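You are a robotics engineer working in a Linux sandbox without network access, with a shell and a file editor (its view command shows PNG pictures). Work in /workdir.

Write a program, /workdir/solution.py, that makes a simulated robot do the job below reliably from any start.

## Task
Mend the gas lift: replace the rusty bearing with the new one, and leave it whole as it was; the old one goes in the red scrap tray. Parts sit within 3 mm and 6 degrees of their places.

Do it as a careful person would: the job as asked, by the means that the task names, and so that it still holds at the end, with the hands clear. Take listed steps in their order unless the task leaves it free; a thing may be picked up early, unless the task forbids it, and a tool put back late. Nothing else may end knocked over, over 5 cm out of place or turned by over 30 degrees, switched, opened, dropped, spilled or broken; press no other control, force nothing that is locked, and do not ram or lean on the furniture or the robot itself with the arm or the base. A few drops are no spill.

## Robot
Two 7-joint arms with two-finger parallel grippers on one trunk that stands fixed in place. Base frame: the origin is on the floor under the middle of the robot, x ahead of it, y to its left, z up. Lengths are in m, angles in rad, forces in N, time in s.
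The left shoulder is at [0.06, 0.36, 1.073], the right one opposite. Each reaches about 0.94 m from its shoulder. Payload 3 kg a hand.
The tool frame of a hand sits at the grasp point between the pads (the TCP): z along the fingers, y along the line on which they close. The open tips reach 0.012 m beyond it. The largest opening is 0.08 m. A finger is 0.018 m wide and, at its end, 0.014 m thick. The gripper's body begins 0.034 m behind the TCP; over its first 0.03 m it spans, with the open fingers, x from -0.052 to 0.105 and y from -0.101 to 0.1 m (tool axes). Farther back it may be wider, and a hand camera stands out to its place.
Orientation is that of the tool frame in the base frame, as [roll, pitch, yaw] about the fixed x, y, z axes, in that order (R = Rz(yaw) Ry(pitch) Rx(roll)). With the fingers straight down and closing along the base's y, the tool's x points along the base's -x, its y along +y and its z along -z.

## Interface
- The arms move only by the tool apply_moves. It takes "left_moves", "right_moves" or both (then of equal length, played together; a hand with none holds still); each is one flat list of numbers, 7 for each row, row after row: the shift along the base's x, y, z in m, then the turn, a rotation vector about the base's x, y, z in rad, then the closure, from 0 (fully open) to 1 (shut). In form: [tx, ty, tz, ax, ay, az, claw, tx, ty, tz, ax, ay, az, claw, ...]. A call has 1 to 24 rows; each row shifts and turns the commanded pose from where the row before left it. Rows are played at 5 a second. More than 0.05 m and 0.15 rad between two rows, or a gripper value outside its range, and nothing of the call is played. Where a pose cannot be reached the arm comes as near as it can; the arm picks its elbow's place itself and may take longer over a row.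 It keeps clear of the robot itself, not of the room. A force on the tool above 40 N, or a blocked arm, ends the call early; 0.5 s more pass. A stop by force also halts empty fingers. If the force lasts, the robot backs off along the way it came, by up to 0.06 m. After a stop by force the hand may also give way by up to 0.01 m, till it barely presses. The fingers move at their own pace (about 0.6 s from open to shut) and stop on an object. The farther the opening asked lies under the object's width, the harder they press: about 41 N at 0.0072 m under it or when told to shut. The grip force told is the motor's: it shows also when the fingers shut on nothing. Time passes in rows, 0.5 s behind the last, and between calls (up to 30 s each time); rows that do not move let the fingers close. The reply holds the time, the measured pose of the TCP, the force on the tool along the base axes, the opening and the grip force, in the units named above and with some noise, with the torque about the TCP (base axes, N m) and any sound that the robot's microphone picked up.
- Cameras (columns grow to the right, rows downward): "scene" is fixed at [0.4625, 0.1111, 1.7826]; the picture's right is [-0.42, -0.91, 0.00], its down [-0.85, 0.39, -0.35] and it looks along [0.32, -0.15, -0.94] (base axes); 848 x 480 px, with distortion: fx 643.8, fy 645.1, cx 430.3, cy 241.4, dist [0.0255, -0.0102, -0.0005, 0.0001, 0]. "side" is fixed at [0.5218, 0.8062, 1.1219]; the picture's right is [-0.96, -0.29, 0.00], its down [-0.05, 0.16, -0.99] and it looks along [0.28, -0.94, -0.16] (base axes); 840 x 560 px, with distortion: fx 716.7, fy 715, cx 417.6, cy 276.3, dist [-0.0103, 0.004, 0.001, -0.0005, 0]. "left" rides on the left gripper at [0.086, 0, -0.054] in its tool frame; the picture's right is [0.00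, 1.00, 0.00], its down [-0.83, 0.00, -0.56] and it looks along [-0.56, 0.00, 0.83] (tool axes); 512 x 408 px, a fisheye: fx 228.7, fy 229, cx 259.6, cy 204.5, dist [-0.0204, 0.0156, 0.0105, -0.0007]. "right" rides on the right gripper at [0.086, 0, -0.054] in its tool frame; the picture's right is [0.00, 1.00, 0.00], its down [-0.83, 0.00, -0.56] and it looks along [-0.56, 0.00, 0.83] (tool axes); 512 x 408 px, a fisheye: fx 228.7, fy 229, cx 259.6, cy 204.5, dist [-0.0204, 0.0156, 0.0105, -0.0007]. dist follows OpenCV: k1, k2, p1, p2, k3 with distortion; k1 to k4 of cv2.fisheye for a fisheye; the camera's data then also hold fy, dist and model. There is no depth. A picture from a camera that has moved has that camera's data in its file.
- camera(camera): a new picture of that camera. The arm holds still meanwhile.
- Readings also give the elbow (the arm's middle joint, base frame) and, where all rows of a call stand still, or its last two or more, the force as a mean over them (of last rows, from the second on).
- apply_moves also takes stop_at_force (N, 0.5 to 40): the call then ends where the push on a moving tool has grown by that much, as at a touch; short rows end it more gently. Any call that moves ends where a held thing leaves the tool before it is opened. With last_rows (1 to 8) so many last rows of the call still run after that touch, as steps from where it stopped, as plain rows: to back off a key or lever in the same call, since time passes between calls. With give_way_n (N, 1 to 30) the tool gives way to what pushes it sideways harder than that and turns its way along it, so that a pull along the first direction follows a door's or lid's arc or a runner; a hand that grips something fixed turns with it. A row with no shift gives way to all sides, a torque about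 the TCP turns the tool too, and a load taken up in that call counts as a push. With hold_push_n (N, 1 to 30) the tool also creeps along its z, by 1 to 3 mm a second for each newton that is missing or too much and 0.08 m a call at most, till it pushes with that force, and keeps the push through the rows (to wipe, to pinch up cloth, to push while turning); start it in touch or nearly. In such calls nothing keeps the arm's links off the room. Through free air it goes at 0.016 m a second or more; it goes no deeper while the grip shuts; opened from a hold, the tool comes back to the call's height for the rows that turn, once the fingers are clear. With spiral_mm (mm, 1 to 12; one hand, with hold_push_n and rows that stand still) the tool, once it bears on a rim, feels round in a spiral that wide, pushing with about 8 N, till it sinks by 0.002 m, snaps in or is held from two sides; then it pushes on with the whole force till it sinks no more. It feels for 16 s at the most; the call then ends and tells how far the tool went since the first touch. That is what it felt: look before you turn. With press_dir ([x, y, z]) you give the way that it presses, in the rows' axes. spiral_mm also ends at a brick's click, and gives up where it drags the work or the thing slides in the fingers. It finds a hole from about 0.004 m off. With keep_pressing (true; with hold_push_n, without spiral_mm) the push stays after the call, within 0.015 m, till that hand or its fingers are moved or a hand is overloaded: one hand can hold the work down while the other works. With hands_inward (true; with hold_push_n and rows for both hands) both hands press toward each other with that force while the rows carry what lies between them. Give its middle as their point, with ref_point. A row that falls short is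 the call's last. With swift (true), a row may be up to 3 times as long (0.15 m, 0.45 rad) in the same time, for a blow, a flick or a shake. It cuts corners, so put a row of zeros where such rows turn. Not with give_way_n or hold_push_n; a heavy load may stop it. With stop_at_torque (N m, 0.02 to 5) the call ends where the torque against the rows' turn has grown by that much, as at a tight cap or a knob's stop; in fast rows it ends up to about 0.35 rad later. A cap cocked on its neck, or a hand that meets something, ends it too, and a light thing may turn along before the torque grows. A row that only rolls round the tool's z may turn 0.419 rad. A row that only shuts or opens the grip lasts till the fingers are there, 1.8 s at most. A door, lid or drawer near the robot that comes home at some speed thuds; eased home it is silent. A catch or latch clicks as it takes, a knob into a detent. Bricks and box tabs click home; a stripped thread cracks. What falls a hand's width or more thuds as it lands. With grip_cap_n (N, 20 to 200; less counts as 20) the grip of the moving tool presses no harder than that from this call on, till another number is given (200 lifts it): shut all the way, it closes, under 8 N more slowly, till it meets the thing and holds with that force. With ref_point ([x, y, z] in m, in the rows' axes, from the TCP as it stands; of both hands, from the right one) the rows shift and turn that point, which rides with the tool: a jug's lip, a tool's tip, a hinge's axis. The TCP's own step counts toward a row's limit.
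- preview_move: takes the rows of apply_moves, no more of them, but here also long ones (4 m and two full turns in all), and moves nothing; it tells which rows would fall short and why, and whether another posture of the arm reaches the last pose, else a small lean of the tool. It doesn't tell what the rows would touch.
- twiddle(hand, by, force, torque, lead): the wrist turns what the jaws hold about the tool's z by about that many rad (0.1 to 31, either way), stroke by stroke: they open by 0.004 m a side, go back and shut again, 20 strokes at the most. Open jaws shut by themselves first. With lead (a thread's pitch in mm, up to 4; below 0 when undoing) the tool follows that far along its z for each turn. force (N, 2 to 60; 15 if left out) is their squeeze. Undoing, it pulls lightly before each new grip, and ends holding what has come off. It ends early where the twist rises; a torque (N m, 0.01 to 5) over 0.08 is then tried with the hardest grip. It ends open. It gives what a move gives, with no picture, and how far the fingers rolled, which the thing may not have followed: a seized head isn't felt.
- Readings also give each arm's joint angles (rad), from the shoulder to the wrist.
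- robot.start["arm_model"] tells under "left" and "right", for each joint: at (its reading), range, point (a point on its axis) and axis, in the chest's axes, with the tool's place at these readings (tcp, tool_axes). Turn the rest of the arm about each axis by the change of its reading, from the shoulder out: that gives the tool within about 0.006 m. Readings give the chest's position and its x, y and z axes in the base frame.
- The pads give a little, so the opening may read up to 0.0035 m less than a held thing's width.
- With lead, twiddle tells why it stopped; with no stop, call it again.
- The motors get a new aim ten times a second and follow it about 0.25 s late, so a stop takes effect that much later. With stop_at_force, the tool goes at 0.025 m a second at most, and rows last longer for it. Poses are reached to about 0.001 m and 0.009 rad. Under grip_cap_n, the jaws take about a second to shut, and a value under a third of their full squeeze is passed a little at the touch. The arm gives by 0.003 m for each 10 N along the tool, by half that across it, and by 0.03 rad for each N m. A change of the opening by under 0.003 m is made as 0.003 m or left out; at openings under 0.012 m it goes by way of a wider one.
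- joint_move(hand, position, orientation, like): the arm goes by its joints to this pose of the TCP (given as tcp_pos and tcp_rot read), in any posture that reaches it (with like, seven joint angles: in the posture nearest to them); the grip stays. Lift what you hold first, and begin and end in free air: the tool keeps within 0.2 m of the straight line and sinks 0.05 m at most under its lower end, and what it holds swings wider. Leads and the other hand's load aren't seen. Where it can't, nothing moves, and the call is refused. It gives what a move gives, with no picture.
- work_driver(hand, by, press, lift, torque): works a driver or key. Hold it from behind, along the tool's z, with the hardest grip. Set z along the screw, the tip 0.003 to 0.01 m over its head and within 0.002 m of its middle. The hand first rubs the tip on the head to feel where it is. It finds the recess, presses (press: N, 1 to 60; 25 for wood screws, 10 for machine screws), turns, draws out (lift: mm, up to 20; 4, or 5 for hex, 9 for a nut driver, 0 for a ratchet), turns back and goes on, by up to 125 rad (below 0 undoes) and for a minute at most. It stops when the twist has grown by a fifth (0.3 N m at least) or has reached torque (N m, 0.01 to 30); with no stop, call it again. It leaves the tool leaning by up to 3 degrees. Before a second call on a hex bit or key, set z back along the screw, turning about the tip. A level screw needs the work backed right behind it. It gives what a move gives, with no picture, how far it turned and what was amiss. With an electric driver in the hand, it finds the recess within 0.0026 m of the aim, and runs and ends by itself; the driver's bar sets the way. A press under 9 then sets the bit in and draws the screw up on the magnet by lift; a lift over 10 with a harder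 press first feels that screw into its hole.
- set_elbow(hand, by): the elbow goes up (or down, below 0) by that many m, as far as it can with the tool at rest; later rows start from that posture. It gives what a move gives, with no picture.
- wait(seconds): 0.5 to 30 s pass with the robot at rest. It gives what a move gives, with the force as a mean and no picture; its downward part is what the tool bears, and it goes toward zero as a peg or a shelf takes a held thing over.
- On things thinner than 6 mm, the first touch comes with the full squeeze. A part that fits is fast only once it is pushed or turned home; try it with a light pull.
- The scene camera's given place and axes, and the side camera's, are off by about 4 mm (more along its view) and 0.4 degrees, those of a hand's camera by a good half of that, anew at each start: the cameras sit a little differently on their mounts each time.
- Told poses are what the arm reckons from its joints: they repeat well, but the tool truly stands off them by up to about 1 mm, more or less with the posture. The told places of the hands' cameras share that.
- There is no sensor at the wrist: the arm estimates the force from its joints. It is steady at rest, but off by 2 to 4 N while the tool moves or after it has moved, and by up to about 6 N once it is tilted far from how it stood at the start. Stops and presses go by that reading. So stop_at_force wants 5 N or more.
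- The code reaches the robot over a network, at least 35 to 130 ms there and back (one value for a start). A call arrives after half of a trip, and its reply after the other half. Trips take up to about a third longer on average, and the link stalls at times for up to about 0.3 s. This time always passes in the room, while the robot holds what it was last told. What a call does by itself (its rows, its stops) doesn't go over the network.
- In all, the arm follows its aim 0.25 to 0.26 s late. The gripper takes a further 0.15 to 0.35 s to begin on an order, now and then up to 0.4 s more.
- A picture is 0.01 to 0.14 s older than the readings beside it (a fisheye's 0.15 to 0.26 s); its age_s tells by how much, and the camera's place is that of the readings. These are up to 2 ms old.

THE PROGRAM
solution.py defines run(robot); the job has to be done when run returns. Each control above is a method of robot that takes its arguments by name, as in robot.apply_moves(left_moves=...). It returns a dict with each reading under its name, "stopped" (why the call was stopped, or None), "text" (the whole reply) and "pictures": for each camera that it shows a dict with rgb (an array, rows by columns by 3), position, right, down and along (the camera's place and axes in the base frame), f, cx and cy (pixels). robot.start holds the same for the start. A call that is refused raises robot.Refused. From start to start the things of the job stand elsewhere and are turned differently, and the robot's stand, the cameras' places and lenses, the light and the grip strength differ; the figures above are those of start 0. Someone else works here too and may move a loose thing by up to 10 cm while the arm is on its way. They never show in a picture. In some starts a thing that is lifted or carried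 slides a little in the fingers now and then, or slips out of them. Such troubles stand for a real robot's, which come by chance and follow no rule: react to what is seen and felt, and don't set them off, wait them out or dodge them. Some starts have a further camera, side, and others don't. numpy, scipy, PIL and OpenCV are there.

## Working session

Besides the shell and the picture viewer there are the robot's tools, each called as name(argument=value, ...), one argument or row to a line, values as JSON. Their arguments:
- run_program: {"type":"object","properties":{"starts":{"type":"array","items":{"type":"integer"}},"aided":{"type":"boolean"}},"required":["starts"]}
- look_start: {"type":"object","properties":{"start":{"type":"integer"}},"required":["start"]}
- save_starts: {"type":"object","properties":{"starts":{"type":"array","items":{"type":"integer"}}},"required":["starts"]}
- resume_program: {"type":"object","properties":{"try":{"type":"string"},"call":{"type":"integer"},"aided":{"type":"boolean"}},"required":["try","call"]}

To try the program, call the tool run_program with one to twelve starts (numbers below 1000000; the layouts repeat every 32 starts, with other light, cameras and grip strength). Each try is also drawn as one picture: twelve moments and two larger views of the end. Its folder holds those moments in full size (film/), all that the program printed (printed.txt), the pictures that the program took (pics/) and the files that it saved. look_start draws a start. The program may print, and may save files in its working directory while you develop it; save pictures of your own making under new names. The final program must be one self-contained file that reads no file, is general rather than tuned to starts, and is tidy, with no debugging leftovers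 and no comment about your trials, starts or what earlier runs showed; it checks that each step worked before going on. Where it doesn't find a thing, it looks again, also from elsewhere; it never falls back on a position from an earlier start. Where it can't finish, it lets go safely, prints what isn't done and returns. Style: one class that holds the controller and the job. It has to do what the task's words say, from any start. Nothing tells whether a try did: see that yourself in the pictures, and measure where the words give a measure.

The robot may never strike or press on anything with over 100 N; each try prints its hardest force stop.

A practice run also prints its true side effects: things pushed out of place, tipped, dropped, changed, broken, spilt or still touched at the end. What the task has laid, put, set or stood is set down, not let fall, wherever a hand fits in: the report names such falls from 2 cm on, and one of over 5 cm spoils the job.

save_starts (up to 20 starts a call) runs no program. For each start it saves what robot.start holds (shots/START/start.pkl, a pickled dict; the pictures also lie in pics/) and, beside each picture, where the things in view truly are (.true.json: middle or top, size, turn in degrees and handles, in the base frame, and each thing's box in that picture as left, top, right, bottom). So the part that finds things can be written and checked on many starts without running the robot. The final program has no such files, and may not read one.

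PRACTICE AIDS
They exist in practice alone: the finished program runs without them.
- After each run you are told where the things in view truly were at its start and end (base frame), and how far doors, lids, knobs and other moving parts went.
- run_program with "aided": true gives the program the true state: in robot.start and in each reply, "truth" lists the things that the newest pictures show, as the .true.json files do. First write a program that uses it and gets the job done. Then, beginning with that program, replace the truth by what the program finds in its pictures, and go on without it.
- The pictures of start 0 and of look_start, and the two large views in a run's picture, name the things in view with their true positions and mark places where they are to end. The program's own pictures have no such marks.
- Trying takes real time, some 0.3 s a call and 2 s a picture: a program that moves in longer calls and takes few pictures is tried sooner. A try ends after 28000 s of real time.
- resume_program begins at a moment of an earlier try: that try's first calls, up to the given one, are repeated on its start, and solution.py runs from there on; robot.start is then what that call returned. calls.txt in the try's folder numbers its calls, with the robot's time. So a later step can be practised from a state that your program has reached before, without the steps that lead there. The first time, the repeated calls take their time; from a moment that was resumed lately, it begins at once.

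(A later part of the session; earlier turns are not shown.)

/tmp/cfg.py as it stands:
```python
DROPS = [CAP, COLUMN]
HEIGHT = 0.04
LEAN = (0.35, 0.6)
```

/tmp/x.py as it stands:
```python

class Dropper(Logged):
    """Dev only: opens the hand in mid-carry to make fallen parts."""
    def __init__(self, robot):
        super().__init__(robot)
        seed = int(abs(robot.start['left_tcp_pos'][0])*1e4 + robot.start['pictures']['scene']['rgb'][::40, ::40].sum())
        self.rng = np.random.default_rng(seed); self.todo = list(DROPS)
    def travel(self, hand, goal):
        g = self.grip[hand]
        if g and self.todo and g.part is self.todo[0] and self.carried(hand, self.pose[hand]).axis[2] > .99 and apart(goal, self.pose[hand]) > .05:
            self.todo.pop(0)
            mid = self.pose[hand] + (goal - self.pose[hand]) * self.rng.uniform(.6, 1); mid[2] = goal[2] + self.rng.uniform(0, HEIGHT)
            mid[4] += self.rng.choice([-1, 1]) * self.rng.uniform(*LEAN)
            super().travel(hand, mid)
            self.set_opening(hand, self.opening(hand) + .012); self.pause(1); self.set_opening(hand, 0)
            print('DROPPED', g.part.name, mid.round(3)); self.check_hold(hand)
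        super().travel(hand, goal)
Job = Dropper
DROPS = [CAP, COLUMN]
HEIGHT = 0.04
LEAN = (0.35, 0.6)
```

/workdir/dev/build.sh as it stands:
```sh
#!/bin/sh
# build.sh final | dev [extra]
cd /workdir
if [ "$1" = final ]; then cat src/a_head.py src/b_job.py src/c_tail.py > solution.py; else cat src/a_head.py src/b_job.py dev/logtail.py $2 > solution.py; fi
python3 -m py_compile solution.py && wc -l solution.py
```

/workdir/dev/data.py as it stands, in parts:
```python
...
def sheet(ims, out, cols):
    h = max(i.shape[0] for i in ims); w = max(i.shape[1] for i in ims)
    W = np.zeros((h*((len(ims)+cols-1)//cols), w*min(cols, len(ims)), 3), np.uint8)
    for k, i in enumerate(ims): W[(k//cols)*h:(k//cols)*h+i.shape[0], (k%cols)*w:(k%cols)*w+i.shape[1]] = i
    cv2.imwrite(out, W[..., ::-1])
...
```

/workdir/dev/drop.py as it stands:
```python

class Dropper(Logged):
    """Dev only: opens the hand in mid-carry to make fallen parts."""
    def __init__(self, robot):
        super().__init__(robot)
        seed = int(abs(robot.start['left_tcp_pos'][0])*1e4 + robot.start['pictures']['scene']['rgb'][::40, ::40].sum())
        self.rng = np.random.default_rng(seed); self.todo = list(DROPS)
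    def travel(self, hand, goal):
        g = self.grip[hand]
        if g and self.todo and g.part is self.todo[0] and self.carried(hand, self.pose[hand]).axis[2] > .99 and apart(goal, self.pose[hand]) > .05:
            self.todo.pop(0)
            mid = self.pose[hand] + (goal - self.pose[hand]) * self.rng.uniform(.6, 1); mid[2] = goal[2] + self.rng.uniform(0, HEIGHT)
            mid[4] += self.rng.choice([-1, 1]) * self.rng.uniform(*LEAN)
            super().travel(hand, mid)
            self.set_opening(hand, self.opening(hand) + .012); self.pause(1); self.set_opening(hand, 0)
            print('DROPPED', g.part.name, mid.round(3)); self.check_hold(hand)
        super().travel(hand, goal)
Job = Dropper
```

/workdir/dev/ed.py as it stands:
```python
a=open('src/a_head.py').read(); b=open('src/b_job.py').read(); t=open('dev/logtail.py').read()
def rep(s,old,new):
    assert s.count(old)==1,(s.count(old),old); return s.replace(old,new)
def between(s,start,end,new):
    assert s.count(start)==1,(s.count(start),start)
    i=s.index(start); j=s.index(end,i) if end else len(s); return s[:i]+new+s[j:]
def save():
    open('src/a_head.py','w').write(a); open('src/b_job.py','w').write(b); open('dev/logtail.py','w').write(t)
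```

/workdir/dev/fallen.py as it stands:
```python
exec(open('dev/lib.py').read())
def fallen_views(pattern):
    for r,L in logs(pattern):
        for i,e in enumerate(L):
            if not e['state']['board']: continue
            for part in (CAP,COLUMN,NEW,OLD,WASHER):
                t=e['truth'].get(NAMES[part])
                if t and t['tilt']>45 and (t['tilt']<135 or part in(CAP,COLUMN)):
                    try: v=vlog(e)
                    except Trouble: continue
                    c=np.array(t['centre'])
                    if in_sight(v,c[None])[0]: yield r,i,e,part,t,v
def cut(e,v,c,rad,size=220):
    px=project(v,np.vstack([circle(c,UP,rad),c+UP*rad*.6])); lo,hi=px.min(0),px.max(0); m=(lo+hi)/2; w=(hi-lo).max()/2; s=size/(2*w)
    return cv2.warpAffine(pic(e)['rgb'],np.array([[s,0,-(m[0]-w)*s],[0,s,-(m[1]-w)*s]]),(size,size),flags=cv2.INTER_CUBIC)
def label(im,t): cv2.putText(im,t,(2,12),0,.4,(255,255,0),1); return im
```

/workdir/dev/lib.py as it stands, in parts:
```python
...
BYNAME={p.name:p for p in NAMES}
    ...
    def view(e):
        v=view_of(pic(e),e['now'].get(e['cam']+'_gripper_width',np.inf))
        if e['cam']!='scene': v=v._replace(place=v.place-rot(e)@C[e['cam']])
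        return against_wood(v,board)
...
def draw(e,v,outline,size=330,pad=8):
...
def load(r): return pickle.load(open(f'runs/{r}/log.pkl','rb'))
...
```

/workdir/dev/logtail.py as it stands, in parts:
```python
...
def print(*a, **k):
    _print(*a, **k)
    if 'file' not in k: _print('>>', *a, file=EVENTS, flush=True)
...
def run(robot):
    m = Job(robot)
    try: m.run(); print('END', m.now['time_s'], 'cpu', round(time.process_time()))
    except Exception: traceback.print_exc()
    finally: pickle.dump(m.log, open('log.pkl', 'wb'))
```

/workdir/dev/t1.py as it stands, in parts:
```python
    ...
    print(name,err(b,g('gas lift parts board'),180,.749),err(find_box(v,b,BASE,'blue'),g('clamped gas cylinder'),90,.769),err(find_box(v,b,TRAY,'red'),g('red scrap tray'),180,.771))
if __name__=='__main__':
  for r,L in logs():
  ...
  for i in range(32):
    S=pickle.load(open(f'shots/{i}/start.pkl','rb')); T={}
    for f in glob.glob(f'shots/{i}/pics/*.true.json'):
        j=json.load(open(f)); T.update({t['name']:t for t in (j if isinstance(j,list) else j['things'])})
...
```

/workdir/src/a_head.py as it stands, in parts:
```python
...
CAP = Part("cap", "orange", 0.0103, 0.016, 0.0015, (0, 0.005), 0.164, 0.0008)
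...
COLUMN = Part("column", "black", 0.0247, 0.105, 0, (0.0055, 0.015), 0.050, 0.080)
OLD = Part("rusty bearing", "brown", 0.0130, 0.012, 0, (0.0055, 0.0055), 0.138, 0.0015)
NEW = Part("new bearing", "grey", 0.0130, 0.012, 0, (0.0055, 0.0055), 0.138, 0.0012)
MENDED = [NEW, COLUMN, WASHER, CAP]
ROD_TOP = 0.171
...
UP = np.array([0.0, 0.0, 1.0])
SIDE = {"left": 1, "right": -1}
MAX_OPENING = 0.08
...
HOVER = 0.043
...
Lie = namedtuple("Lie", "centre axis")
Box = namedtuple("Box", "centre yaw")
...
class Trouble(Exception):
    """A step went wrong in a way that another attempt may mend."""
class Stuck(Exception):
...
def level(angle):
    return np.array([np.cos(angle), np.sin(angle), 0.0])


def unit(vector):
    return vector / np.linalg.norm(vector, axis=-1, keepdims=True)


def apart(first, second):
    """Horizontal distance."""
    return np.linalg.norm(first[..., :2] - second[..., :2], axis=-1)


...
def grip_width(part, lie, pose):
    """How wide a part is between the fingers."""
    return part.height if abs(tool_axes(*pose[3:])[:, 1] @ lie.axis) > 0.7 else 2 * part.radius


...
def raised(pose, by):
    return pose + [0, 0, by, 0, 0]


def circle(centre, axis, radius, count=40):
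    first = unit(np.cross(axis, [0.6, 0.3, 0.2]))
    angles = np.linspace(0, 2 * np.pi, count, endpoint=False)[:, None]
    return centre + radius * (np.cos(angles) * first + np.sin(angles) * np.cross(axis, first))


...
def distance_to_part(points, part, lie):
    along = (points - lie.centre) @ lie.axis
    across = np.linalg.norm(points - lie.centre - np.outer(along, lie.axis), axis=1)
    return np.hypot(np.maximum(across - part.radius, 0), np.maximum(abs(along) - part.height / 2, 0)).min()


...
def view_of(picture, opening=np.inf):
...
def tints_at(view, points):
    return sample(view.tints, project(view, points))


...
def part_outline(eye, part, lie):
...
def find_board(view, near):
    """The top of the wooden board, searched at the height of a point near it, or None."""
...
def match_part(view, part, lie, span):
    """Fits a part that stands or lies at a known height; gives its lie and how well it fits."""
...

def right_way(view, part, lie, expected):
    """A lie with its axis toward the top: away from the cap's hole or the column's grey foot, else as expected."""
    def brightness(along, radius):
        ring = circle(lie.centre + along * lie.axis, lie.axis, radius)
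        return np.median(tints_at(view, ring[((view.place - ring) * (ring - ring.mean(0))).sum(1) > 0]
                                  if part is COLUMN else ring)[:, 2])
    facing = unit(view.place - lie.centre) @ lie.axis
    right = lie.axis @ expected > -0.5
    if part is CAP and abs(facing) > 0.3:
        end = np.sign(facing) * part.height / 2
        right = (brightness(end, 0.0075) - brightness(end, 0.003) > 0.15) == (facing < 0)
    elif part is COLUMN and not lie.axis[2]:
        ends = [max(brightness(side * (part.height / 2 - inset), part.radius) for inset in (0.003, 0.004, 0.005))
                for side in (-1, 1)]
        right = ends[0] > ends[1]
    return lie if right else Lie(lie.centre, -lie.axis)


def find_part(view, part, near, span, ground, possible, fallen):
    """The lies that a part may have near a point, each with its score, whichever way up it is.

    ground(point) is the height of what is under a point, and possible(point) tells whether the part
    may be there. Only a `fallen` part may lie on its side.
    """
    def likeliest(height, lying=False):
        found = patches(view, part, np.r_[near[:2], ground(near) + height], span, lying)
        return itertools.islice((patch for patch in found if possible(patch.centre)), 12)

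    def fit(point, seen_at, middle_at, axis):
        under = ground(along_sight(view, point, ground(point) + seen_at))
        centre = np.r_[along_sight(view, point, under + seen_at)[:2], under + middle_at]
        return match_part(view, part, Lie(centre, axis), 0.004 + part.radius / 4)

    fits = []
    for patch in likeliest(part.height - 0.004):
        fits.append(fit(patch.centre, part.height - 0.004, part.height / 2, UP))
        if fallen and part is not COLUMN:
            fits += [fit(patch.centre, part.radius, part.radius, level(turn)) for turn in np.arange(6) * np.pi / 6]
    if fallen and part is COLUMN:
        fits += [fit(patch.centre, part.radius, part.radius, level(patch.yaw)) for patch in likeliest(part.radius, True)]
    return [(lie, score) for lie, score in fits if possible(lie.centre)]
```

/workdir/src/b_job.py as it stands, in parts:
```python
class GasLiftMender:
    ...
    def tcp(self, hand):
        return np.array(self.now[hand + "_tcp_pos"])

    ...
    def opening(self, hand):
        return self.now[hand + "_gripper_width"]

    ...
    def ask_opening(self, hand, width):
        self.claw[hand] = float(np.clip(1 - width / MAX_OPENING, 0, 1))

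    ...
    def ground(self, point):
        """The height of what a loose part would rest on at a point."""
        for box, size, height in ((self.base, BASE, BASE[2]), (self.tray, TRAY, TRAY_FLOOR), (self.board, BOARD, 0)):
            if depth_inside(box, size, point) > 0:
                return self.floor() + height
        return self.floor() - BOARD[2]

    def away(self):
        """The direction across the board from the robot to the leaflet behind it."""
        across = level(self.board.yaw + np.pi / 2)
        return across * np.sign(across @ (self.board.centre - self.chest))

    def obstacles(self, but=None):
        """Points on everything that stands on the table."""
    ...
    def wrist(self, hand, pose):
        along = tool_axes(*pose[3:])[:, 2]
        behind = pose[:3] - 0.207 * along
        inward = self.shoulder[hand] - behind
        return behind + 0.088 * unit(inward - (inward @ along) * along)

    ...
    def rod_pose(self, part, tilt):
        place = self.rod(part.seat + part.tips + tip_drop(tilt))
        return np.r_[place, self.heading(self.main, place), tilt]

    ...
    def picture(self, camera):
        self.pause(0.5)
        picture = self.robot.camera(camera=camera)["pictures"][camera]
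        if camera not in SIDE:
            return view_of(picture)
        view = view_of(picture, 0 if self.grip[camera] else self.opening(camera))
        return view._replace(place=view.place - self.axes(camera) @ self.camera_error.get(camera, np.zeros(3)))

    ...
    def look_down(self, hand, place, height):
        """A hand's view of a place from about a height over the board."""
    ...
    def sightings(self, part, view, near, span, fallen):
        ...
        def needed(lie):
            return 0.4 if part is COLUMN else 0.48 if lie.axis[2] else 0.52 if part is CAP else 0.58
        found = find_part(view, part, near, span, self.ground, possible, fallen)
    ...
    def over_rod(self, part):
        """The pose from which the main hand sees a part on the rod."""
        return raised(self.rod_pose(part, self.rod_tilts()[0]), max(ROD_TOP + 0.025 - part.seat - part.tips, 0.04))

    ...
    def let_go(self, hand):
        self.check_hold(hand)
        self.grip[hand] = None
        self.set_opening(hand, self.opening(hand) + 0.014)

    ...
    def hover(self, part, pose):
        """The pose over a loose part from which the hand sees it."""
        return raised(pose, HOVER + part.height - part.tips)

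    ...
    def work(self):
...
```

```bash
cd /workdir; python3 - <<'EOF'
exec(open('dev/ed.py').read())
a=between(a,"def right_way(","def find_part(",'''def right_way(view, part, lie, expected):
    """A lie with its axis toward the top: away from the wide, dark hole where an end shows, and else as expected."""
    facing = unit(view.place - lie.centre) @ lie.axis
    right = lie.axis @ expected > -0.5
    if part.holes[0] != part.holes[1] and abs(facing) > 0.33:
        end = lie.centre + np.sign(facing) * lie.axis * part.height / 2
        hole, ring = (np.median(tints_at(view, circle(end, lie.axis, radius))[:, 2])
                      for radius in (0.65 * part.holes[1], (part.radius + part.holes[1]) / 2))
        right = (ring > hole + 0.17) == (facing < 0)
    return lie if right else Lie(lie.centre, -lie.axis)


''')
a=rep(a,"""        if fallen and part is not COLUMN:
""","""        if fallen and part is CAP:
            fits.append(fit(patch.centre, part.height - 0.004, part.height / 2, -UP))
        if fallen and part is not COLUMN:
""")
save()
EOF
cat > /tmp/q.py <<'EOF'
exec(open('dev/fallen.py').read())
ims=[]
for r,i,e,part,t,v in fallen_views('runs/016_start1[457]/log.pkl'):
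    if part is COLUMN and (r[9:],i) in (('14',14),('17',41),('17',32),('17',16),('15',14),('17',46),('15',25),('15',17)):
        c=np.array(t['centre']); l,s=match_part(v,part,Lie(c,level(np.radians(t['yaw']-90))),.006); l2=right_way(v,part,l,np.zeros(3))
        ims.append(label(draw(e,v,part_outline(v.place,part._replace(holes=(0,0)),l),pad=14),'%s %d %.2f dir %.0f f %.2f'%(r[9:],i,s,np.degrees(np.arctan2(l2.axis[1],l2.axis[0])),unit(v.place-c)@l2.axis)))
sheet(ims,'v/a.png',4)
EOF
python3 /tmp/q.py
```

```text
(no output)
```

View /workdir/v/a.png

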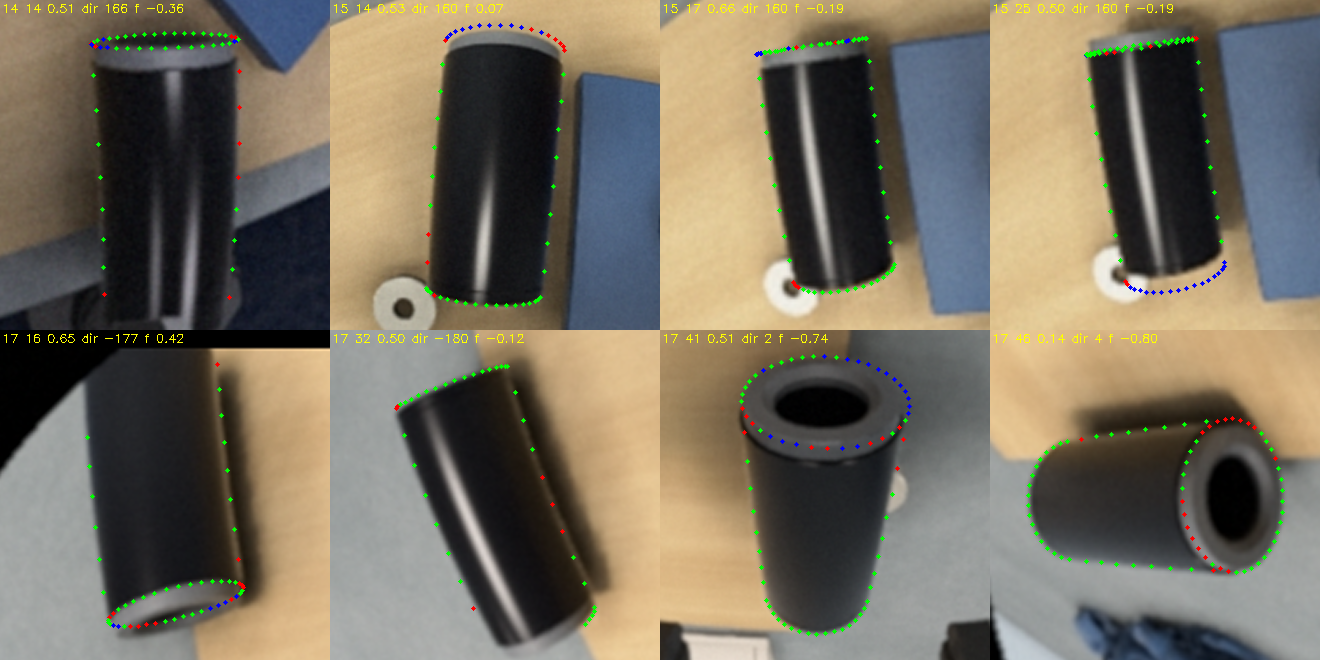

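```bash
cd /workdir; python3 - <<'EOF'
exec(open('dev/ed.py').read())
a=rep(a,"abs(facing) > 0.33","abs(facing) > 0.5")
b=rep(b,"return raised(pose, HOVER + part.height - part.tips)","return raised(pose, HOVER + part.height - part.tips + 0.035 * (pose[4] < 0))")
b=rep(b,"return 0.4 if part is COLUMN else","return 0.36 if part is COLUMN else")
save()
EOF
cat dev/drop.py /tmp/cfg.py > /tmp/x.py; dev/build.sh dev /tmp/x.py
```

```text
1365 solution.py
```

run_program(
  starts=[14,15,16,17,18,19],
  aided=true,
)

```text
start 14: the program ran to its end; ended at 165 s after 102 calls; force stops 0; side effects: lift bearing old is still touched; picture: runs/019_start14/film.png
truly, at the start (base frame, m): clamped gas cylinder middle [0.704, -0.011, 0.834], turned -62.0 degrees; new bearing middle [0.659, -0.165, 0.755], turned -177.0 degrees; lift column middle [0.704, -0.011, 0.851], turned -62.0 degrees; nylon washer middle [0.704, -0.011, 0.908], turned -62.0 degrees; retaining cap middle [0.704, -0.011, 0.921], turned -62.0 degrees; red scrap tray top [0.735, -0.217, 0.753], turned -92.0 degrees
truly, at the end (base frame, m): clamped gas cylinder middle [0.704, -0.011, 0.834], turned -62.0 degrees; rubber bumper middle [0.704, -0.011, 0.875], turned -62.0 degrees; brass spacer middle [0.704, -0.011, 0.885], turned -62.0 degrees; new bearing middle [0.659, -0.165, 0.755], turned -177.0 degrees; lift column middle [0.699, 0.103, 0.774], turned -93.0 degrees; nylon washer middle [0.688, 0.225, 0.753], turned -97.0 degrees; retaining cap middle [0.693, 0.07, 0.759], turned -24.0 degrees; red scrap tray top [0.735, -0.217, 0.753], turned -92.0 degrees; gas lift parts board middle [0.719, -0.001, 0.744], turned -92.0 degrees; scrap tray middle [0.735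, -0.217, 0.76], turned -92.0 degrees; leaflet middle [1.018, 0.046, 0.873], turned -85.0 degrees
DROPPED cap [ 0.708  0.087  0.82  -0.569  0.79 ]
Trying again: the cap has left the fingers
DROPPED column [ 0.76   0.108  0.883 -0.346  0.803]
Trying again: the column has left the fingers
Traceback (most recent call last):
  File "solution.py", line 1342, in run
    try: m.run(); print('END', m.now['time_s'], 'cpu', round(time.process_time()))
         ~~~~~^^
  File "solution.py", line 1260, in run
    self.work()
    ~~~~~~~~~^^
  File "solution.py", line 1241, in work
    if not self.advance():
           ~~~~~~~~~~~~^^
  File "solution.py", line 1191, in advance
    (self.scrap if part is OLD else self.park)(self.main)
    ~~~~~~~~~~~~~~~~~~~~~~~~~~~~~~~~~~~~~~~~~~^^^^^^^^^^^
  File "solution.py", line 1173, in scrap
    if self.holds_for(hand, self.tray_users()):
                            ~~~~~~~~~~~~~~~^^
  File "solution.py", line 1165, in tray_users
    users = [(hand, [tilt for tilt in TILTS if self.tray_pose(hand, tilt) is not None])
                                               ~~~~~~~~~~~~~~^^^^^^^^^^^^
  File "solution.py", line 1160, in tray_pose
    return self.grip_pose(hand, OLD, lie, [tilt], self.obstacles(but=OLD), 0.003)
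           ~~~~~~~~~~~~~~^^^^^^^^^^^^^^^^^^^^^^^^^^^^^^^^^^^^^^^^^^^^^^^^^^^^^^^^
  File "solution.py", line 665, in grip_pose
    return next((pose for pose in self.grip_poses(hand, part, lie, tilts)
                                  ~~~~~~~~~~~~~~~^^^^^^^^^^^^^^^^^^^^^^^^
  File "solution.py", line 641, in grip_poses
    ways = itertools.chain(*(itertools.product(yaws, some) for some in [(low, high)] * (lie.axis[2] < 0) + [tilts]))
                                                                       ~~~~~~~~~~~~~~^~~~~~~~~~~~~~~~~~~
TypeError: can't multiply sequence by non-int of type 'numpy.bool'

start 15: the program ran to its end; ended at 177 s after 110 calls; force stops 0; side effects: lift bearing old is still touched; picture: runs/019_start15/film.png
truly, at the start (base frame, m): clamped gas cylinder middle [0.738, 0.072, 0.834], turned -107.0 degrees; new bearing middle [0.662, -0.047, 0.755], turned -89.0 degrees; lift column middle [0.738, 0.072, 0.851], turned -107.0 degrees; nylon washer middle [0.738, 0.072, 0.908], turned -107.0 degrees; retaining cap middle [0.738, 0.072, 0.921], turned -107.0 degrees; red scrap tray top [0.773, -0.111, 0.753], turned -89.0 degrees
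truly, at the end (base frame, m): clamped gas cylinder middle [0.738, 0.072, 0.834], turned -107.0 degrees; rubber bumper middle [0.737, 0.072, 0.875], turned -107.0 degrees; brass spacer middle [0.737, 0.072, 0.885], turned -107.0 degrees; new bearing middle [0.662, -0.047, 0.755], turned -89.0 degrees; lift column middle [0.743, 0.164, 0.773], turned 73.0 degrees; nylon washer middle [0.721, 0.233, 0.753], turned -110.0 degrees; retaining cap middle [0.922, -0.171, 0.748], turned -89.0 degrees; rusty bearing middle [0.738, 0.073, 0.941], turned -108.0 degrees; red scrap tray top [0.773, -0.111, 0.753], turned -89.0 degrees; gas lift parts board middle [0.746, 0.104, 0.744], turned -89.0 degrees; scrap tray middle [0.773, -0.111, 0.76], turned -89.0 degrees; leaflet middle [1.024, 0.098, 0.873], turned -92.0 degrees
DROPPED cap [ 0.734  0.217  0.829 -0.457  0.645]
Trying again: the cap has left the fingers
DROPPED column [ 0.782  0.192  0.897 -0.23   0.855]
Trying again: the column has left the fingers
Traceback (most recent call last):
  File "solution.py", line 1342, in run
    try: m.run(); print('END', m.now['time_s'], 'cpu', round(time.process_time()))
         ~~~~~^^
  File "solution.py", line 1260, in run
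    self.work()
    ~~~~~~~~~^^
  File "solution.py", line 1241, in work
    if not self.advance():
           ~~~~~~~~~~~~^^
  File "solution.py", line 1191, in advance
    (self.scrap if part is OLD else self.park)(self.main)
    ~~~~~~~~~~~~~~~~~~~~~~~~~~~~~~~~~~~~~~~~~~^^^^^^^^^^^
  File "solution.py", line 1173, in scrap
    if self.holds_for(hand, self.tray_users()):
                            ~~~~~~~~~~~~~~~^^
  File "solution.py", line 1165, in tray_users
    users = [(hand, [tilt for tilt in TILTS if self.tray_pose(hand, tilt) is not None])
                                               ~~~~~~~~~~~~~~^^^^^^^^^^^^
  File "solution.py", line 1160, in tray_pose
    return self.grip_pose(hand, OLD, lie, [tilt], self.obstacles(but=OLD), 0.003)
           ~~~~~~~~~~~~~~^^^^^^^^^^^^^^^^^^^^^^^^^^^^^^^^^^^^^^^^^^^^^^^^^^^^^^^^
  File "solution.py", line 665, in grip_pose
    return next((pose for pose in self.grip_poses(hand, part, lie, tilts)
                                  ~~~~~~~~~~~~~~~^^^^^^^^^^^^^^^^^^^^^^^^
  File "solution.py", line 641, in grip_poses
    ways = itertools.chain(*(itertools.product(yaws, some) for some in [(low, high)] * (lie.axis[2] < 0) + [tilts]))
                                                                       ~~~~~~~~~~~~~~^~~~~~~~~~~~~~~~~~~
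TypeError: can't multiply sequence by non-int of type 'numpy.bool'

start 16: the program ran to its end; ended at 203 s after 125 calls; force stops 0; side effects: lift bearing old is still touched; picture: runs/019_start16/film.png
truly, at the start (base frame, m): clamped gas cylinder middle [0.794, 0.168, 0.834], turned -100.0 degrees; new bearing middle [0.729, 0.042, 0.755], turned 5.0 degrees; lift column middle [0.794, 0.168, 0.851], turned -100.0 degrees; nylon washer middle [0.794, 0.168, 0.908], turned -100.0 degrees; retaining cap middle [0.794, 0.168, 0.921], turned -100.0 degrees; red scrap tray top [0.693, -0.079, 0.753], turned 31.0 degrees
truly, at the end (base frame, m): clamped gas cylinder middle [0.794, 0.168, 0.834], turned -100.0 degrees; rubber bumper middle [0.794, 0.168, 0.875], turned -100.0 degrees; brass spacer middle [0.794, 0.168, 0.885], turned -100.0 degrees; new bearing middle [0.729, 0.042, 0.755], turned 5.0 degrees; lift column middle [0.851, 0.296, 0.801], turned -75.0 degrees; nylon washer middle [0.791, 0.347, 0.753], turned -101.0 degrees; retaining cap middle [0.755, 0.26, 0.757], turned 54.0 degrees; rusty bearing middle [0.793, 0.168, 0.94], turned -100.0 degrees; red scrap tray top [0.693, -0.079, 0.753], turned 31.0 degrees; gas lift parts board middle [0.757, 0.149, 0.744], turned -90.0 degrees; leaflet middle [1.023, 0.188, 0.873], turned -88.0 degrees; scrap tray middle [0.693, -0.079, 0.76], turned 31.0 degrees
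DROPPED cap [ 0.785  0.296  0.809 -0.297 -0.245]
Trying again: the cap has left the fingers
Trying again: the left arm fell short
Traceback (most recent call last):
  File "solution.py", line 1342, in run
    try: m.run(); print('END', m.now['time_s'], 'cpu', round(time.process_time()))
         ~~~~~^^
  File "solution.py", line 1260, in run
    self.work()
    ~~~~~~~~~^^
  File "solution.py", line 1241, in work
    if not self.advance():
           ~~~~~~~~~~~~^^
  File "solution.py", line 1191, in advance
    (self.scrap if part is OLD else self.park)(self.main)
    ~~~~~~~~~~~~~~~~~~~~~~~~~~~~~~~~~~~~~~~~~~^^^^^^^^^^^
  File "solution.py", line 1173, in scrap
    if self.holds_for(hand, self.tray_users()):
                            ~~~~~~~~~~~~~~~^^
  File "solution.py", line 1165, in tray_users
    users = [(hand, [tilt for tilt in TILTS if self.tray_pose(hand, tilt) is not None])
                                               ~~~~~~~~~~~~~~^^^^^^^^^^^^
  File "solution.py", line 1160, in tray_pose
    return self.grip_pose(hand, OLD, lie, [tilt], self.obstacles(but=OLD), 0.003)
           ~~~~~~~~~~~~~~^^^^^^^^^^^^^^^^^^^^^^^^^^^^^^^^^^^^^^^^^^^^^^^^^^^^^^^^
  File "solution.py", line 665, in grip_pose
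    return next((pose for pose in self.grip_poses(hand, part, lie, tilts)
                                  ~~~~~~~~~~~~~~~^^^^^^^^^^^^^^^^^^^^^^^^
  File "solution.py", line 641, in grip_poses
    ways = itertools.chain(*(itertools.product(yaws, some) for some in [(low, high)] * (lie.axis[2] < 0) + [tilts]))
                                                                       ~~~~~~~~~~~~~~^~~~~~~~~~~~~~~~~~~
TypeError: can't multiply sequence by non-int of type 'numpy.bool'

start 17: the program ran to its end; ended at 143 s after 90 calls; force stops 0; side effects: lift bearing old is still touched; picture: runs/019_start17/film.png
truly, at the start (base frame, m): clamped gas cylinder middle [0.803, 0.122, 0.834], turned -75.0 degrees; new bearing middle [0.766, 0.009, 0.755], turned 60.0 degrees; lift column middle [0.803, 0.122, 0.851], turned -75.0 degrees; nylon washer middle [0.803, 0.122, 0.908], turned -75.0 degrees; retaining cap middle [0.803, 0.122, 0.921], turned -75.0 degrees; red scrap tray top [0.706, -0.118, 0.753], turned -104.0 degrees
truly, at the end (base frame, m): clamped gas cylinder middle [0.803, 0.122, 0.834], turned -75.0 degrees; new bearing middle [0.766, 0.009, 0.755], turned 60.0 degrees; lift column middle [0.863, 0.308, 0.801], turned -61.0 degrees; nylon washer middle [0.793, 0.279, 0.753], turned -78.0 degrees; retaining cap middle [0.817, 0.211, 0.759], turned 158.0 degrees; rusty bearing middle [0.803, 0.123, 0.941], turned -75.0 degrees; red scrap tray top [0.706, -0.118, 0.753], turned -104.0 degrees; gas lift parts board middle [0.79, 0.1, 0.744], turned -90.0 degrees; leaflet middle [1.065, 0.164, 0.873], turned -87.0 degrees; scrap tray middle [0.706, -0.118, 0.76], turned -104.0 degrees
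DROPPED cap [ 0.804  0.22   0.822 -0.348  0.76 ]
Trying again: the cap has left the fingers
Trying again: the left arm fell short
Traceback (most recent call last):
  File "solution.py", line 1342, in run
    try: m.run(); print('END', m.now['time_s'], 'cpu', round(time.process_time()))
         ~~~~~^^
  File "solution.py", line 1260, in run
    self.work()
    ~~~~~~~~~^^
  File "solution.py", line 1241, in work
    if not self.advance():
           ~~~~~~~~~~~~^^
  File "solution.py", line 1191, in advance
    (self.scrap if part is OLD else self.park)(self.main)
    ~~~~~~~~~~~~~~~~~~~~~~~~~~~~~~~~~~~~~~~~~~^^^^^^^^^^^
  File "solution.py", line 1173, in scrap
    if self.holds_for(hand, self.tray_users()):
                            ~~~~~~~~~~~~~~~^^
  File "solution.py", line 1165, in tray_users
    users = [(hand, [tilt for tilt in TILTS if self.tray_pose(hand, tilt) is not None])
                                               ~~~~~~~~~~~~~~^^^^^^^^^^^^
  File "solution.py", line 1160, in tray_pose
    return self.grip_pose(hand, OLD, lie, [tilt], self.obstacles(but=OLD), 0.003)
           ~~~~~~~~~~~~~~^^^^^^^^^^^^^^^^^^^^^^^^^^^^^^^^^^^^^^^^^^^^^^^^^^^^^^^^
  File "solution.py", line 665, in grip_pose
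    return next((pose for pose in self.grip_poses(hand, part, lie, tilts)
                                  ~~~~~~~~~~~~~~~^^^^^^^^^^^^^^^^^^^^^^^^
  File "solution.py", line 641, in grip_poses
    ways = itertools.chain(*(itertools.product(yaws, some) for some in [(low, high)] * (lie.axis[2] < 0) + [tilts]))
                                                                       ~~~~~~~~~~~~~~^~~~~~~~~~~~~~~~~~~
TypeError: can't multiply sequence by non-int of type 'numpy.bool'

start 18: the program ran to its end; ended at 146 s after 96 calls; force stops 0; side effects: lift bearing old is still touched; picture: runs/019_start18/film.png
truly, at the start (base frame, m): clamped gas cylinder middle [0.772, 0.072, 0.834], turned -98.0 degrees; new bearing middle [0.66, -0.145, 0.755], turned 70.0 degrees; lift column middle [0.772, 0.072, 0.851], turned -98.0 degrees; nylon washer middle [0.772, 0.072, 0.908], turned -98.0 degrees; retaining cap middle [0.772, 0.072, 0.921], turned -98.0 degrees; red scrap tray top [0.755, -0.127, 0.753], turned -89.0 degrees
truly, at the end (base frame, m): clamped gas cylinder middle [0.772, 0.072, 0.834], turned -98.0 degrees; new bearing middle [0.66, -0.145, 0.755], turned 70.0 degrees; lift column middle [0.723, 0.306, 0.774], turned -98.0 degrees; nylon washer middle [0.755, 0.219, 0.753], turned -100.0 degrees; retaining cap middle [0.817, 0.231, 0.757], turned -11.0 degrees; red scrap tray top [0.755, -0.127, 0.753], turned -89.0 degrees; gas lift parts board middle [0.726, 0.088, 0.744], turned -89.0 degrees; leaflet middle [1.018, 0.051, 0.873], turned -84.0 degrees; scrap tray middle [0.755, -0.127, 0.76], turned -89.0 degrees
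DROPPED cap [ 0.769  0.193  0.806 -0.447  0.709]
Trying again: the cap has left the fingers
DROPPED column [ 0.765  0.295  0.898 -0.092  0.732]
Trying again: the column has left the fingers
Traceback (most recent call last):
  File "solution.py", line 1342, in run
    try: m.run(); print('END', m.now['time_s'], 'cpu', round(time.process_time()))
         ~~~~~^^
  File "solution.py", line 1260, in run
    self.work()
    ~~~~~~~~~^^
  File "solution.py", line 1241, in work
    if not self.advance():
           ~~~~~~~~~~~~^^
  File "solution.py", line 1191, in advance
    (self.scrap if part is OLD else self.park)(self.main)
    ~~~~~~~~~~~~~~~~~~~~~~~~~~~~~~~~~~~~~~~~~~^^^^^^^^^^^
  File "solution.py", line 1173, in scrap
    if self.holds_for(hand, self.tray_users()):
                            ~~~~~~~~~~~~~~~^^
  File "solution.py", line 1165, in tray_users
    users = [(hand, [tilt for tilt in TILTS if self.tray_pose(hand, tilt) is not None])
                                               ~~~~~~~~~~~~~~^^^^^^^^^^^^
  File "solution.py", line 1160, in tray_pose
    return self.grip_pose(hand, OLD, lie, [tilt], self.obstacles(but=OLD), 0.003)
           ~~~~~~~~~~~~~~^^^^^^^^^^^^^^^^^^^^^^^^^^^^^^^^^^^^^^^^^^^^^^^^^^^^^^^^
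  File "solution.py", line 665, in grip_pose
    return next((pose for pose in self.grip_poses(hand, part, lie, tilts)
                                  ~~~~~~~~~~~~~~~^^^^^^^^^^^^^^^^^^^^^^^^
  File "solution.py", line 641, in grip_poses
    ways = itertools.chain(*(itertools.product(yaws, some) for some in [(low, high)] * (lie.axis[2] < 0) + [tilts]))
                                                                       ~~~~~~~~~~~~~~^~~~~~~~~~~~~~~~~~~
TypeError: can't multiply sequence by non-int of type 'numpy.bool'

start 19: the program ran to its end; ended at 214 s after 142 calls; force stops 0; side effects: lift bearing old is still touched; picture: runs/019_start19/film.png
truly, at the start (base frame, m): clamped gas cylinder middle [0.691, 0.077, 0.834], turned -86.0 degrees; new bearing middle [0.722, -0.104, 0.755], turned 12.0 degrees; lift column middle [0.691, 0.077, 0.851], turned -86.0 degrees; nylon washer middle [0.691, 0.077, 0.908], turned -86.0 degrees; retaining cap middle [0.691, 0.077, 0.921], turned -86.0 degrees; red scrap tray top [0.718, -0.21, 0.753], turned 147.0 degrees; scrap tray middle [0.718, -0.21, 0.76], turned 147.0 degrees; gas lift parts board middle [0.734, 0.004, 0.744], turned -90.0 degrees
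truly, at the end (base frame, m): clamped gas cylinder middle [0.691, 0.077, 0.834], turned -86.0 degrees; rubber bumper middle [0.691, 0.077, 0.875], turned -86.0 degrees; new bearing middle [0.722, -0.104, 0.755], turned 12.0 degrees; lift column middle [0.785, 0.635, 0.765], turned 81.0 degrees; nylon washer middle [0.646, 0.22, 0.753], turned -103.0 degrees; retaining cap middle [0.733, 0.199, 0.757], turned 161.0 degrees; red scrap tray top [0.718, -0.21, 0.753], turned 147.0 degrees; gas lift parts board middle [0.734, 0.004, 0.744], turned -90.0 degrees; leaflet middle [1.02, 0.049, 0.873], turned -87.0 degrees; scrap tray middle [0.718, -0.21, 0.76], turned 147.0 degrees
DROPPED cap [ 0.689  0.225  0.82  -0.463  0.704]
Trying again: the cap has left the fingers
DROPPED column [ 0.763  0.242  0.882 -0.168  0.67 ]
Trying again: the column has left the fingers
Traceback (most recent call last):
  File "solution.py", line 1342, in run
    try: m.run(); print('END', m.now['time_s'], 'cpu', round(time.process_time()))
         ~~~~~^^
  File "solution.py", line 1260, in run
    self.work()
    ~~~~~~~~~^^
  File "solution.py", line 1241, in work
    if not self.advance():
           ~~~~~~~~~~~~^^
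  File "solution.py", line 1191, in advance
    (self.scrap if part is OLD else self.park)(self.main)
    ~~~~~~~~~~~~~~~~~~~~~~~~~~~~~~~~~~~~~~~~~~^^^^^^^^^^^
  File "solution.py", line 1173, in scrap
    if self.holds_for(hand, self.tray_users()):
                            ~~~~~~~~~~~~~~~^^
  File "solution.py", line 1165, in tray_users
    users = [(hand, [tilt for tilt in TILTS if self.tray_pose(hand, tilt) is not None])
                                               ~~~~~~~~~~~~~~^^^^^^^^^^^^
  File "solution.py", line 1160, in tray_pose
    return self.grip_pose(hand, OLD, lie, [tilt], self.obstacles(but=OLD), 0.003)
           ~~~~~~~~~~~~~~^^^^^^^^^^^^^^^^^^^^^^^^^^^^^^^^^^^^^^^^^^^^^^^^^^^^^^^^
  File "solution.py", line 665, in grip_pose
    return next((pose for pose in self.grip_poses(hand, part, lie, tilts)
                                  ~~~~~~~~~~~~~~~^^^^^^^^^^^^^^^^^^^^^^^^
  File "solution.py", line 641, in grip_poses
    ways = itertools.chain(*(itertools.product(yaws, some) for some in [(low, high)] * (lie.axis[2] < 0) + [tilts]))
                                                                       ~~~~~~~~~~~~~~^~~~~~~~~~~~~~~~~~~
TypeError: can't multiply sequence by non-int of type 'numpy.bool'
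```

```bash
cd /workdir; python3 - <<'EOF'
exec(open('dev/ed.py').read())
b=rep(b,"""            ways = itertools.chain(*(itertools.product(yaws, some) for some in [(low, high)] * (lie.axis[2] < 0) + [tilts]))
""","""            ways = [*itertools.product(yaws, (low, high) if lie.axis[2] < 0 else ()), *itertools.product(yaws, tilts)]
""")
t=rep(t,"except Exception: traceback.print_exc()","except Exception as x: print('CRASH', repr(x)[:150], [(f.name, f.lineno) for f in traceback.extract_tb(x.__traceback__)[-3:]])")
save()
EOF
cat > dev/mock.py <<'EOF'
exec(open('dev/lib.py').read()); exec(open('src/b_job.py').read())
import copy
def layouts():
    out=[]
    for i in range(32):
        S=pickle.load(open(f'shots/{i}/start.pkl','rb')); v=view_of(S['pictures']['scene']); T={}
        for f in glob.glob(f'shots/{i}/pics/*.true.json'):
            j=json.load(open(f)); T.update({t['name']:t for t in (j if isinstance(j,list) else j['things'])})
        b=find_board(v,np.array([.7,0,.773]))
        if b is None: b=Box(np.array([.734,.004,0]),np.pi/2)
        if not all(k in T for k in('clamped gas cylinder','red scrap tray','new bearing')): print('skip',i); continue
        S.pop('pictures'); c=T['clamped gas cylinder']; y=T['red scrap tray']
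        out.append((i,S,np.r_[b.centre[:2],.749],b.yaw,np.r_[c['centre'][:2],.769],np.radians(c['yaw']),np.r_[y['top'][:2],.771],np.radians(y['yaw']),np.array(T['new bearing']['centre'])))
    return out
try: LAY=pickle.load(open('dev/layouts.pkl','rb'))
except FileNotFoundError: LAY=layouts(); pickle.dump(LAY,open('dev/layouts.pkl','wb'))
class R:
    Refused=KeyError
    def __init__(s,S): s.start=copy.deepcopy(S)
class Mock(GasLiftMender):
    def __init__(s,lay):
        i,S,bc,by,cc,cy,tc,ty,n=lay; super().__init__(R(S)); s.lay=lay; s.trace=[]; s.hook=None; s.tight=1
    def survey(s):
        i,S,bc,by,cc,cy,tc,ty,n=s.lay; s.board=Box(bc,by); s.base=Box(cc,cy); s.tray=Box(tc,ty); s.loose[NEW]=Lie(n,UP)
        s.main=min(SIDE,key=lambda h:apart(s.shoulder[h],cc)-.2*apart(s.shoulder[h],tc)); s.camera_error=dict.fromkeys(SIDE,0)
    def go(s,h,goal,step=0,touch=None):
        if np.linalg.norm(s.wrist(h,goal)-s.shoulder[h])>.722: s.trace.append('SHORT'); s.failed_poses.append((h,goal)); raise Trouble('short')
        s.pose[h]=goal; s.now[h+'_tcp_pos']=goal[:3]; return bool(touch)
    def lower(s,h,pose,beyond): s.go(h,pose); return 0
    def pause(s,t): pass
    def straighten(s,h): pass
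    def set_opening(s,h,w): s.ask_opening(h,w); s.now[h+'_gripper_width']=w if w else s.w
    def travel(s,h,goal):
        super().travel(h,goal)
        if not s.grip[h]: s.now[h+'_gripper_width']=MAX_OPENING*(1-s.claw[h])
    def shut_on(s,h,p,l):
        s.w=grip_width(p,l,s.pose[h]); s.trace.append('%s:%s%d/%d'%(p.name[:3],h[0],*np.degrees(s.pose[h][3:]))); return super().shut_on(h,p,l)
    def see_loose(s,p,h):
        c,a=s.loose[p]; sym=p.holes[0]==p.holes[1]
        a=UP*(1 if sym else np.sign(a[2])) if abs(a[2])>(.9 if p is COLUMN else .65) else unit(a*[1,1,0])
        s.loose[p]=Lie(np.r_[c[:2],s.ground(c)+(p.height/2 if a[2] else p.radius)],a)
    def look(s,h): return None
    def see_tray(s,h): s.look_down(h,s.tray.centre,.11)
    def see_table(s): pass
    def take_stock(s): pass
    def put_on(s):
        p=s.grip[s.main].part; pose=s.rod_pose(p,s.grip[s.main].tilt); s.travel(s.main,raised(pose,ROD_TOP+.02-p.seat)); s.go(s.main,pose); s.let_go(s.main); s.stack.append(p); s.cap_fast=p is CAP; s.go(s.main,s.over_rod(p))
    def advance(s):
        if s.hook: s.hook(s)
        return super().advance()
def trial(lay,hook=None):
    m=Mock(lay); m.hook=hook
    try: m.work(); return m,None
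    except (Stuck,Trouble) as x: return m,str(x)
def scatter(part,rng,kind):
    def hook(m):
        if part in m.loose and (part is NEW or m.stack==MENDED[:MENDED.index(part)] if part is not OLD else True) and OLD not in m.stack and not hasattr(m,'put'):
            while True:
                c=m.board.centre+rng.uniform(-.32,.32)*level(m.board.yaw)+rng.uniform(-.16,.16)*m.away()
                a=level(rng.uniform(0,6.3)) if kind==0 else UP*kind
                l=Lie(np.r_[c[:2],m.ground(c)+(part.height/2 if kind else part.radius)],a)
                if distance_to_part(m.obstacles(but=part)[lambda P:0] if 0 else (lambda P:P[P[:,2]>m.ground(c)+.002])(m.obstacles(but=part)),part,l)>.003: break
            m.loose[part]=l; m.put=l; m.trace=[]
    return hook
if __name__=='__main__':
    import builtins; rng=np.random.default_rng(0); pr=print; builtins.print=lambda *a:None
    if sys.argv[1]=='plain':
        for lay in LAY:
            t0=time.process_time(); m,x=trial(lay)
            if x or len(m.trace)>9 or 'SHORT' in m.trace: pr(lay[0],x,m.trace[3:],round(time.process_time()-t0,1))
    else:
        part=BYNAME[sys.argv[1]]; kind=int(sys.argv[2]); N=0; F=0; steps=[]; T=[]
        for lay in LAY*int(sys.argv[3]):
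            t0=time.process_time(); m,x=trial(lay,scatter(part,rng,kind)); N+=1; T.append(time.process_time()-t0)
            if x: F+=1; pr(lay[0],x,'at',m.put.centre[:2].round(2),'rel',(m.put.centre-m.base.centre)[:2].round(2),'dir %d'%np.degrees(np.arctan2(*m.put.axis[1::-1])),'ground %.3f'%m.ground(m.put.centre),m.trace[:5])
            else: steps.append(sum(k.startswith(part.name[:3]) for k in m.trace))
        pr(part.name,kind,'fail',F,'of',N,'grips',np.bincount(steps),'cpu max %.1f'%max(T))
EOF
sed -i 's/m.obstacles(but=part)\[lambda P:0\] if 0 else //' dev/mock.py; python3 dev/mock.py plain 2>&1 | tail -12 | cut -c1-220;  (python3 dev/mock.py column 0 2 2>&1 | tail -22 | cut -c1-200 > /tmp/o1) & python3 dev/mock.py cap 0 2 2>&1 | tail -16 | cut -c1-200; wait; cat /tmp/o1
```

```text
20 None ['rus:l-23/14', 'rus:r24/14', 'new:r-83/0', 'new:l-35/14', 'col:l-11/14', 'was:l-13/14', 'cap:l-27/14'] 1.1
25 None ['rus:l-24/14', 'rus:r26/14', 'new:r12/14', 'new:l-35/14', 'col:l-12/14', 'was:l-15/14', 'cap:l-27/14'] 1.1
25 no hand can get at the cap at [ 0.82 -0.05] rel [ 0.06 -0.09] dir -103 ground 0.749 []
27 no hand can get at the cap at [0.89 0.37] rel [0.12 0.26] dir 5 ground 0.740 []
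28 no hand can get at the cap at [0.89 0.24] rel [0.14 0.18] dir -14 ground 0.740 []
29 no hand can get at the cap at [ 0.89 -0.13] rel [ 0.18 -0.2 ] dir -38 ground 0.740 []
31 no hand can get at the cap at [0.92 0.29] rel [0.16 0.19] dir 96 ground 0.749 []
0 no hand can get at the cap at [0.76 0.08] rel [-0.05 -0.  ] dir -23 ground 0.769 []
1 no hand can get at the cap at [ 0.78 -0.2 ] rel [ 0.09 -0.34] dir 5 ground 0.740 []
7 no hand can get at the cap at [ 0.75 -0.04] rel [ 0.02 -0.15] dir -159 ground 0.749 []
11 no hand can get at the cap at [0.85 0.12] rel [ 0.1  -0.02] dir 52 ground 0.749 []
14 no hand can get at the cap at [ 0.67 -0.31] rel [-0.04 -0.3 ] dir 28 ground 0.740 []
17 short at [ 0.75 -0.18] rel [-0.05 -0.3 ] dir 155 ground 0.749 ['SHORT', 'SHORT', 'SHORT', 'SHORT', 'SHORT']
18 no hand can get at the cap at [0.88 0.08] rel [0.11 0.01] dir -80 ground 0.740 []
21 no hand can get at the cap at [0.71 0.48] rel [-0.11  0.26] dir 65 ground 0.740 []
25 no hand can get at the cap at [0.81 0.11] rel [0.04 0.07] dir 60 ground 0.749 []
26 no hand can get at the cap at [0.88 0.06] rel [ 0.16 -0.12] dir -157 ground 0.749 []
cap 0 fail 25 of 64 grips [ 0  0 18 17  4] cpu max 2.5
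6 no hand can get at the column at [ 0.91 -0.21] rel [ 0.12 -0.35] dir -75 ground 0.749 []
10 no hand can get at the column at [ 0.98 -0.06] rel [ 0.18 -0.27] dir 131 ground 0.749 []
12 short at [ 0.77 -0.09] rel [ 0.07 -0.14] dir 0 ground 0.749 ['SHORT', 'SHORT', 'SHORT', 'SHORT', 'SHORT']
16 no hand can get at the column at [0.89 0.34] rel [0.1  0.17] dir 96 ground 0.749 []
18 short at [ 0.8  -0.22] rel [ 0.03 -0.29] dir 5 ground 0.740 ['SHORT', 'SHORT', 'SHORT', 'SHORT', 'SHORT']
20 no hand can get at the column at [ 0.75 -0.06] rel [-0.05 -0.11] dir -11 ground 0.749 []
24 no hand can get at the column at [0.85 0.12] rel [0.14 0.04] dir 52 ground 0.749 []
25 there is no free spot for the column at [ 0.87 -0.06] rel [ 0.11 -0.1 ] dir 15 ground 0.749 ['col:r15/22']
29 no hand can get at the column at [0.89 0.09] rel [0.18 0.02] dir -80 ground 0.740 []
2 no hand can get at the column at [0.86 0.34] rel [0.1  0.31] dir -89 ground 0.749 []
3 no hand can get at the column at [0.9  0.03] rel [ 0.13 -0.12] dir -157 ground 0.749 []
9 no hand can get at the column at [0.88 0.24] rel [0.12 0.1 ] dir 45 ground 0.749 []
11 the steps do not come to an end at [0.68 0.18] rel [-0.06  0.04] dir -103 ground 0.769 ['col:l76/-14', 'col:l70/-14', 'col:l70/-14', 'col:l70/-14', 'col:l70/-14']
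13 no hand can get at the column at [ 0.94 -0.08] rel [ 0.12 -0.22] dir -70 ground 0.740 []
14 no hand can get at the column at [0.86 0.09] rel [0.15 0.1 ] dir 23 ground 0.749 []
17 no hand can get at the column at [0.92 0.05] rel [ 0.11 -0.07] dir 31 ground 0.749 []
19 short at [ 0.83 -0.11] rel [ 0.14 -0.19] dir 81 ground 0.749 ['SHORT', 'SHORT', 'SHORT', 'SHORT', 'SHORT']
20 no hand can get at the column at [0.88 0.19] rel [0.09 0.15] dir 50 ground 0.749 []
26 no hand can get at the column at [0.84 0.15] rel [ 0.13 -0.04] dir 0 ground 0.749 []
28 short at [ 0.83 -0.23] rel [ 0.08 -0.3 ] dir 101 ground 0.749 ['SHORT', 'SHORT', 'SHORT', 'SHORT', 'SHORT']
29 no hand can get at the column at [0.87 0.09] rel [0.16 0.02] dir 31 ground 0.749 []
column 0 fail 21 of 64 grips [ 0  0 26 16  1] cpu max 29.9
```

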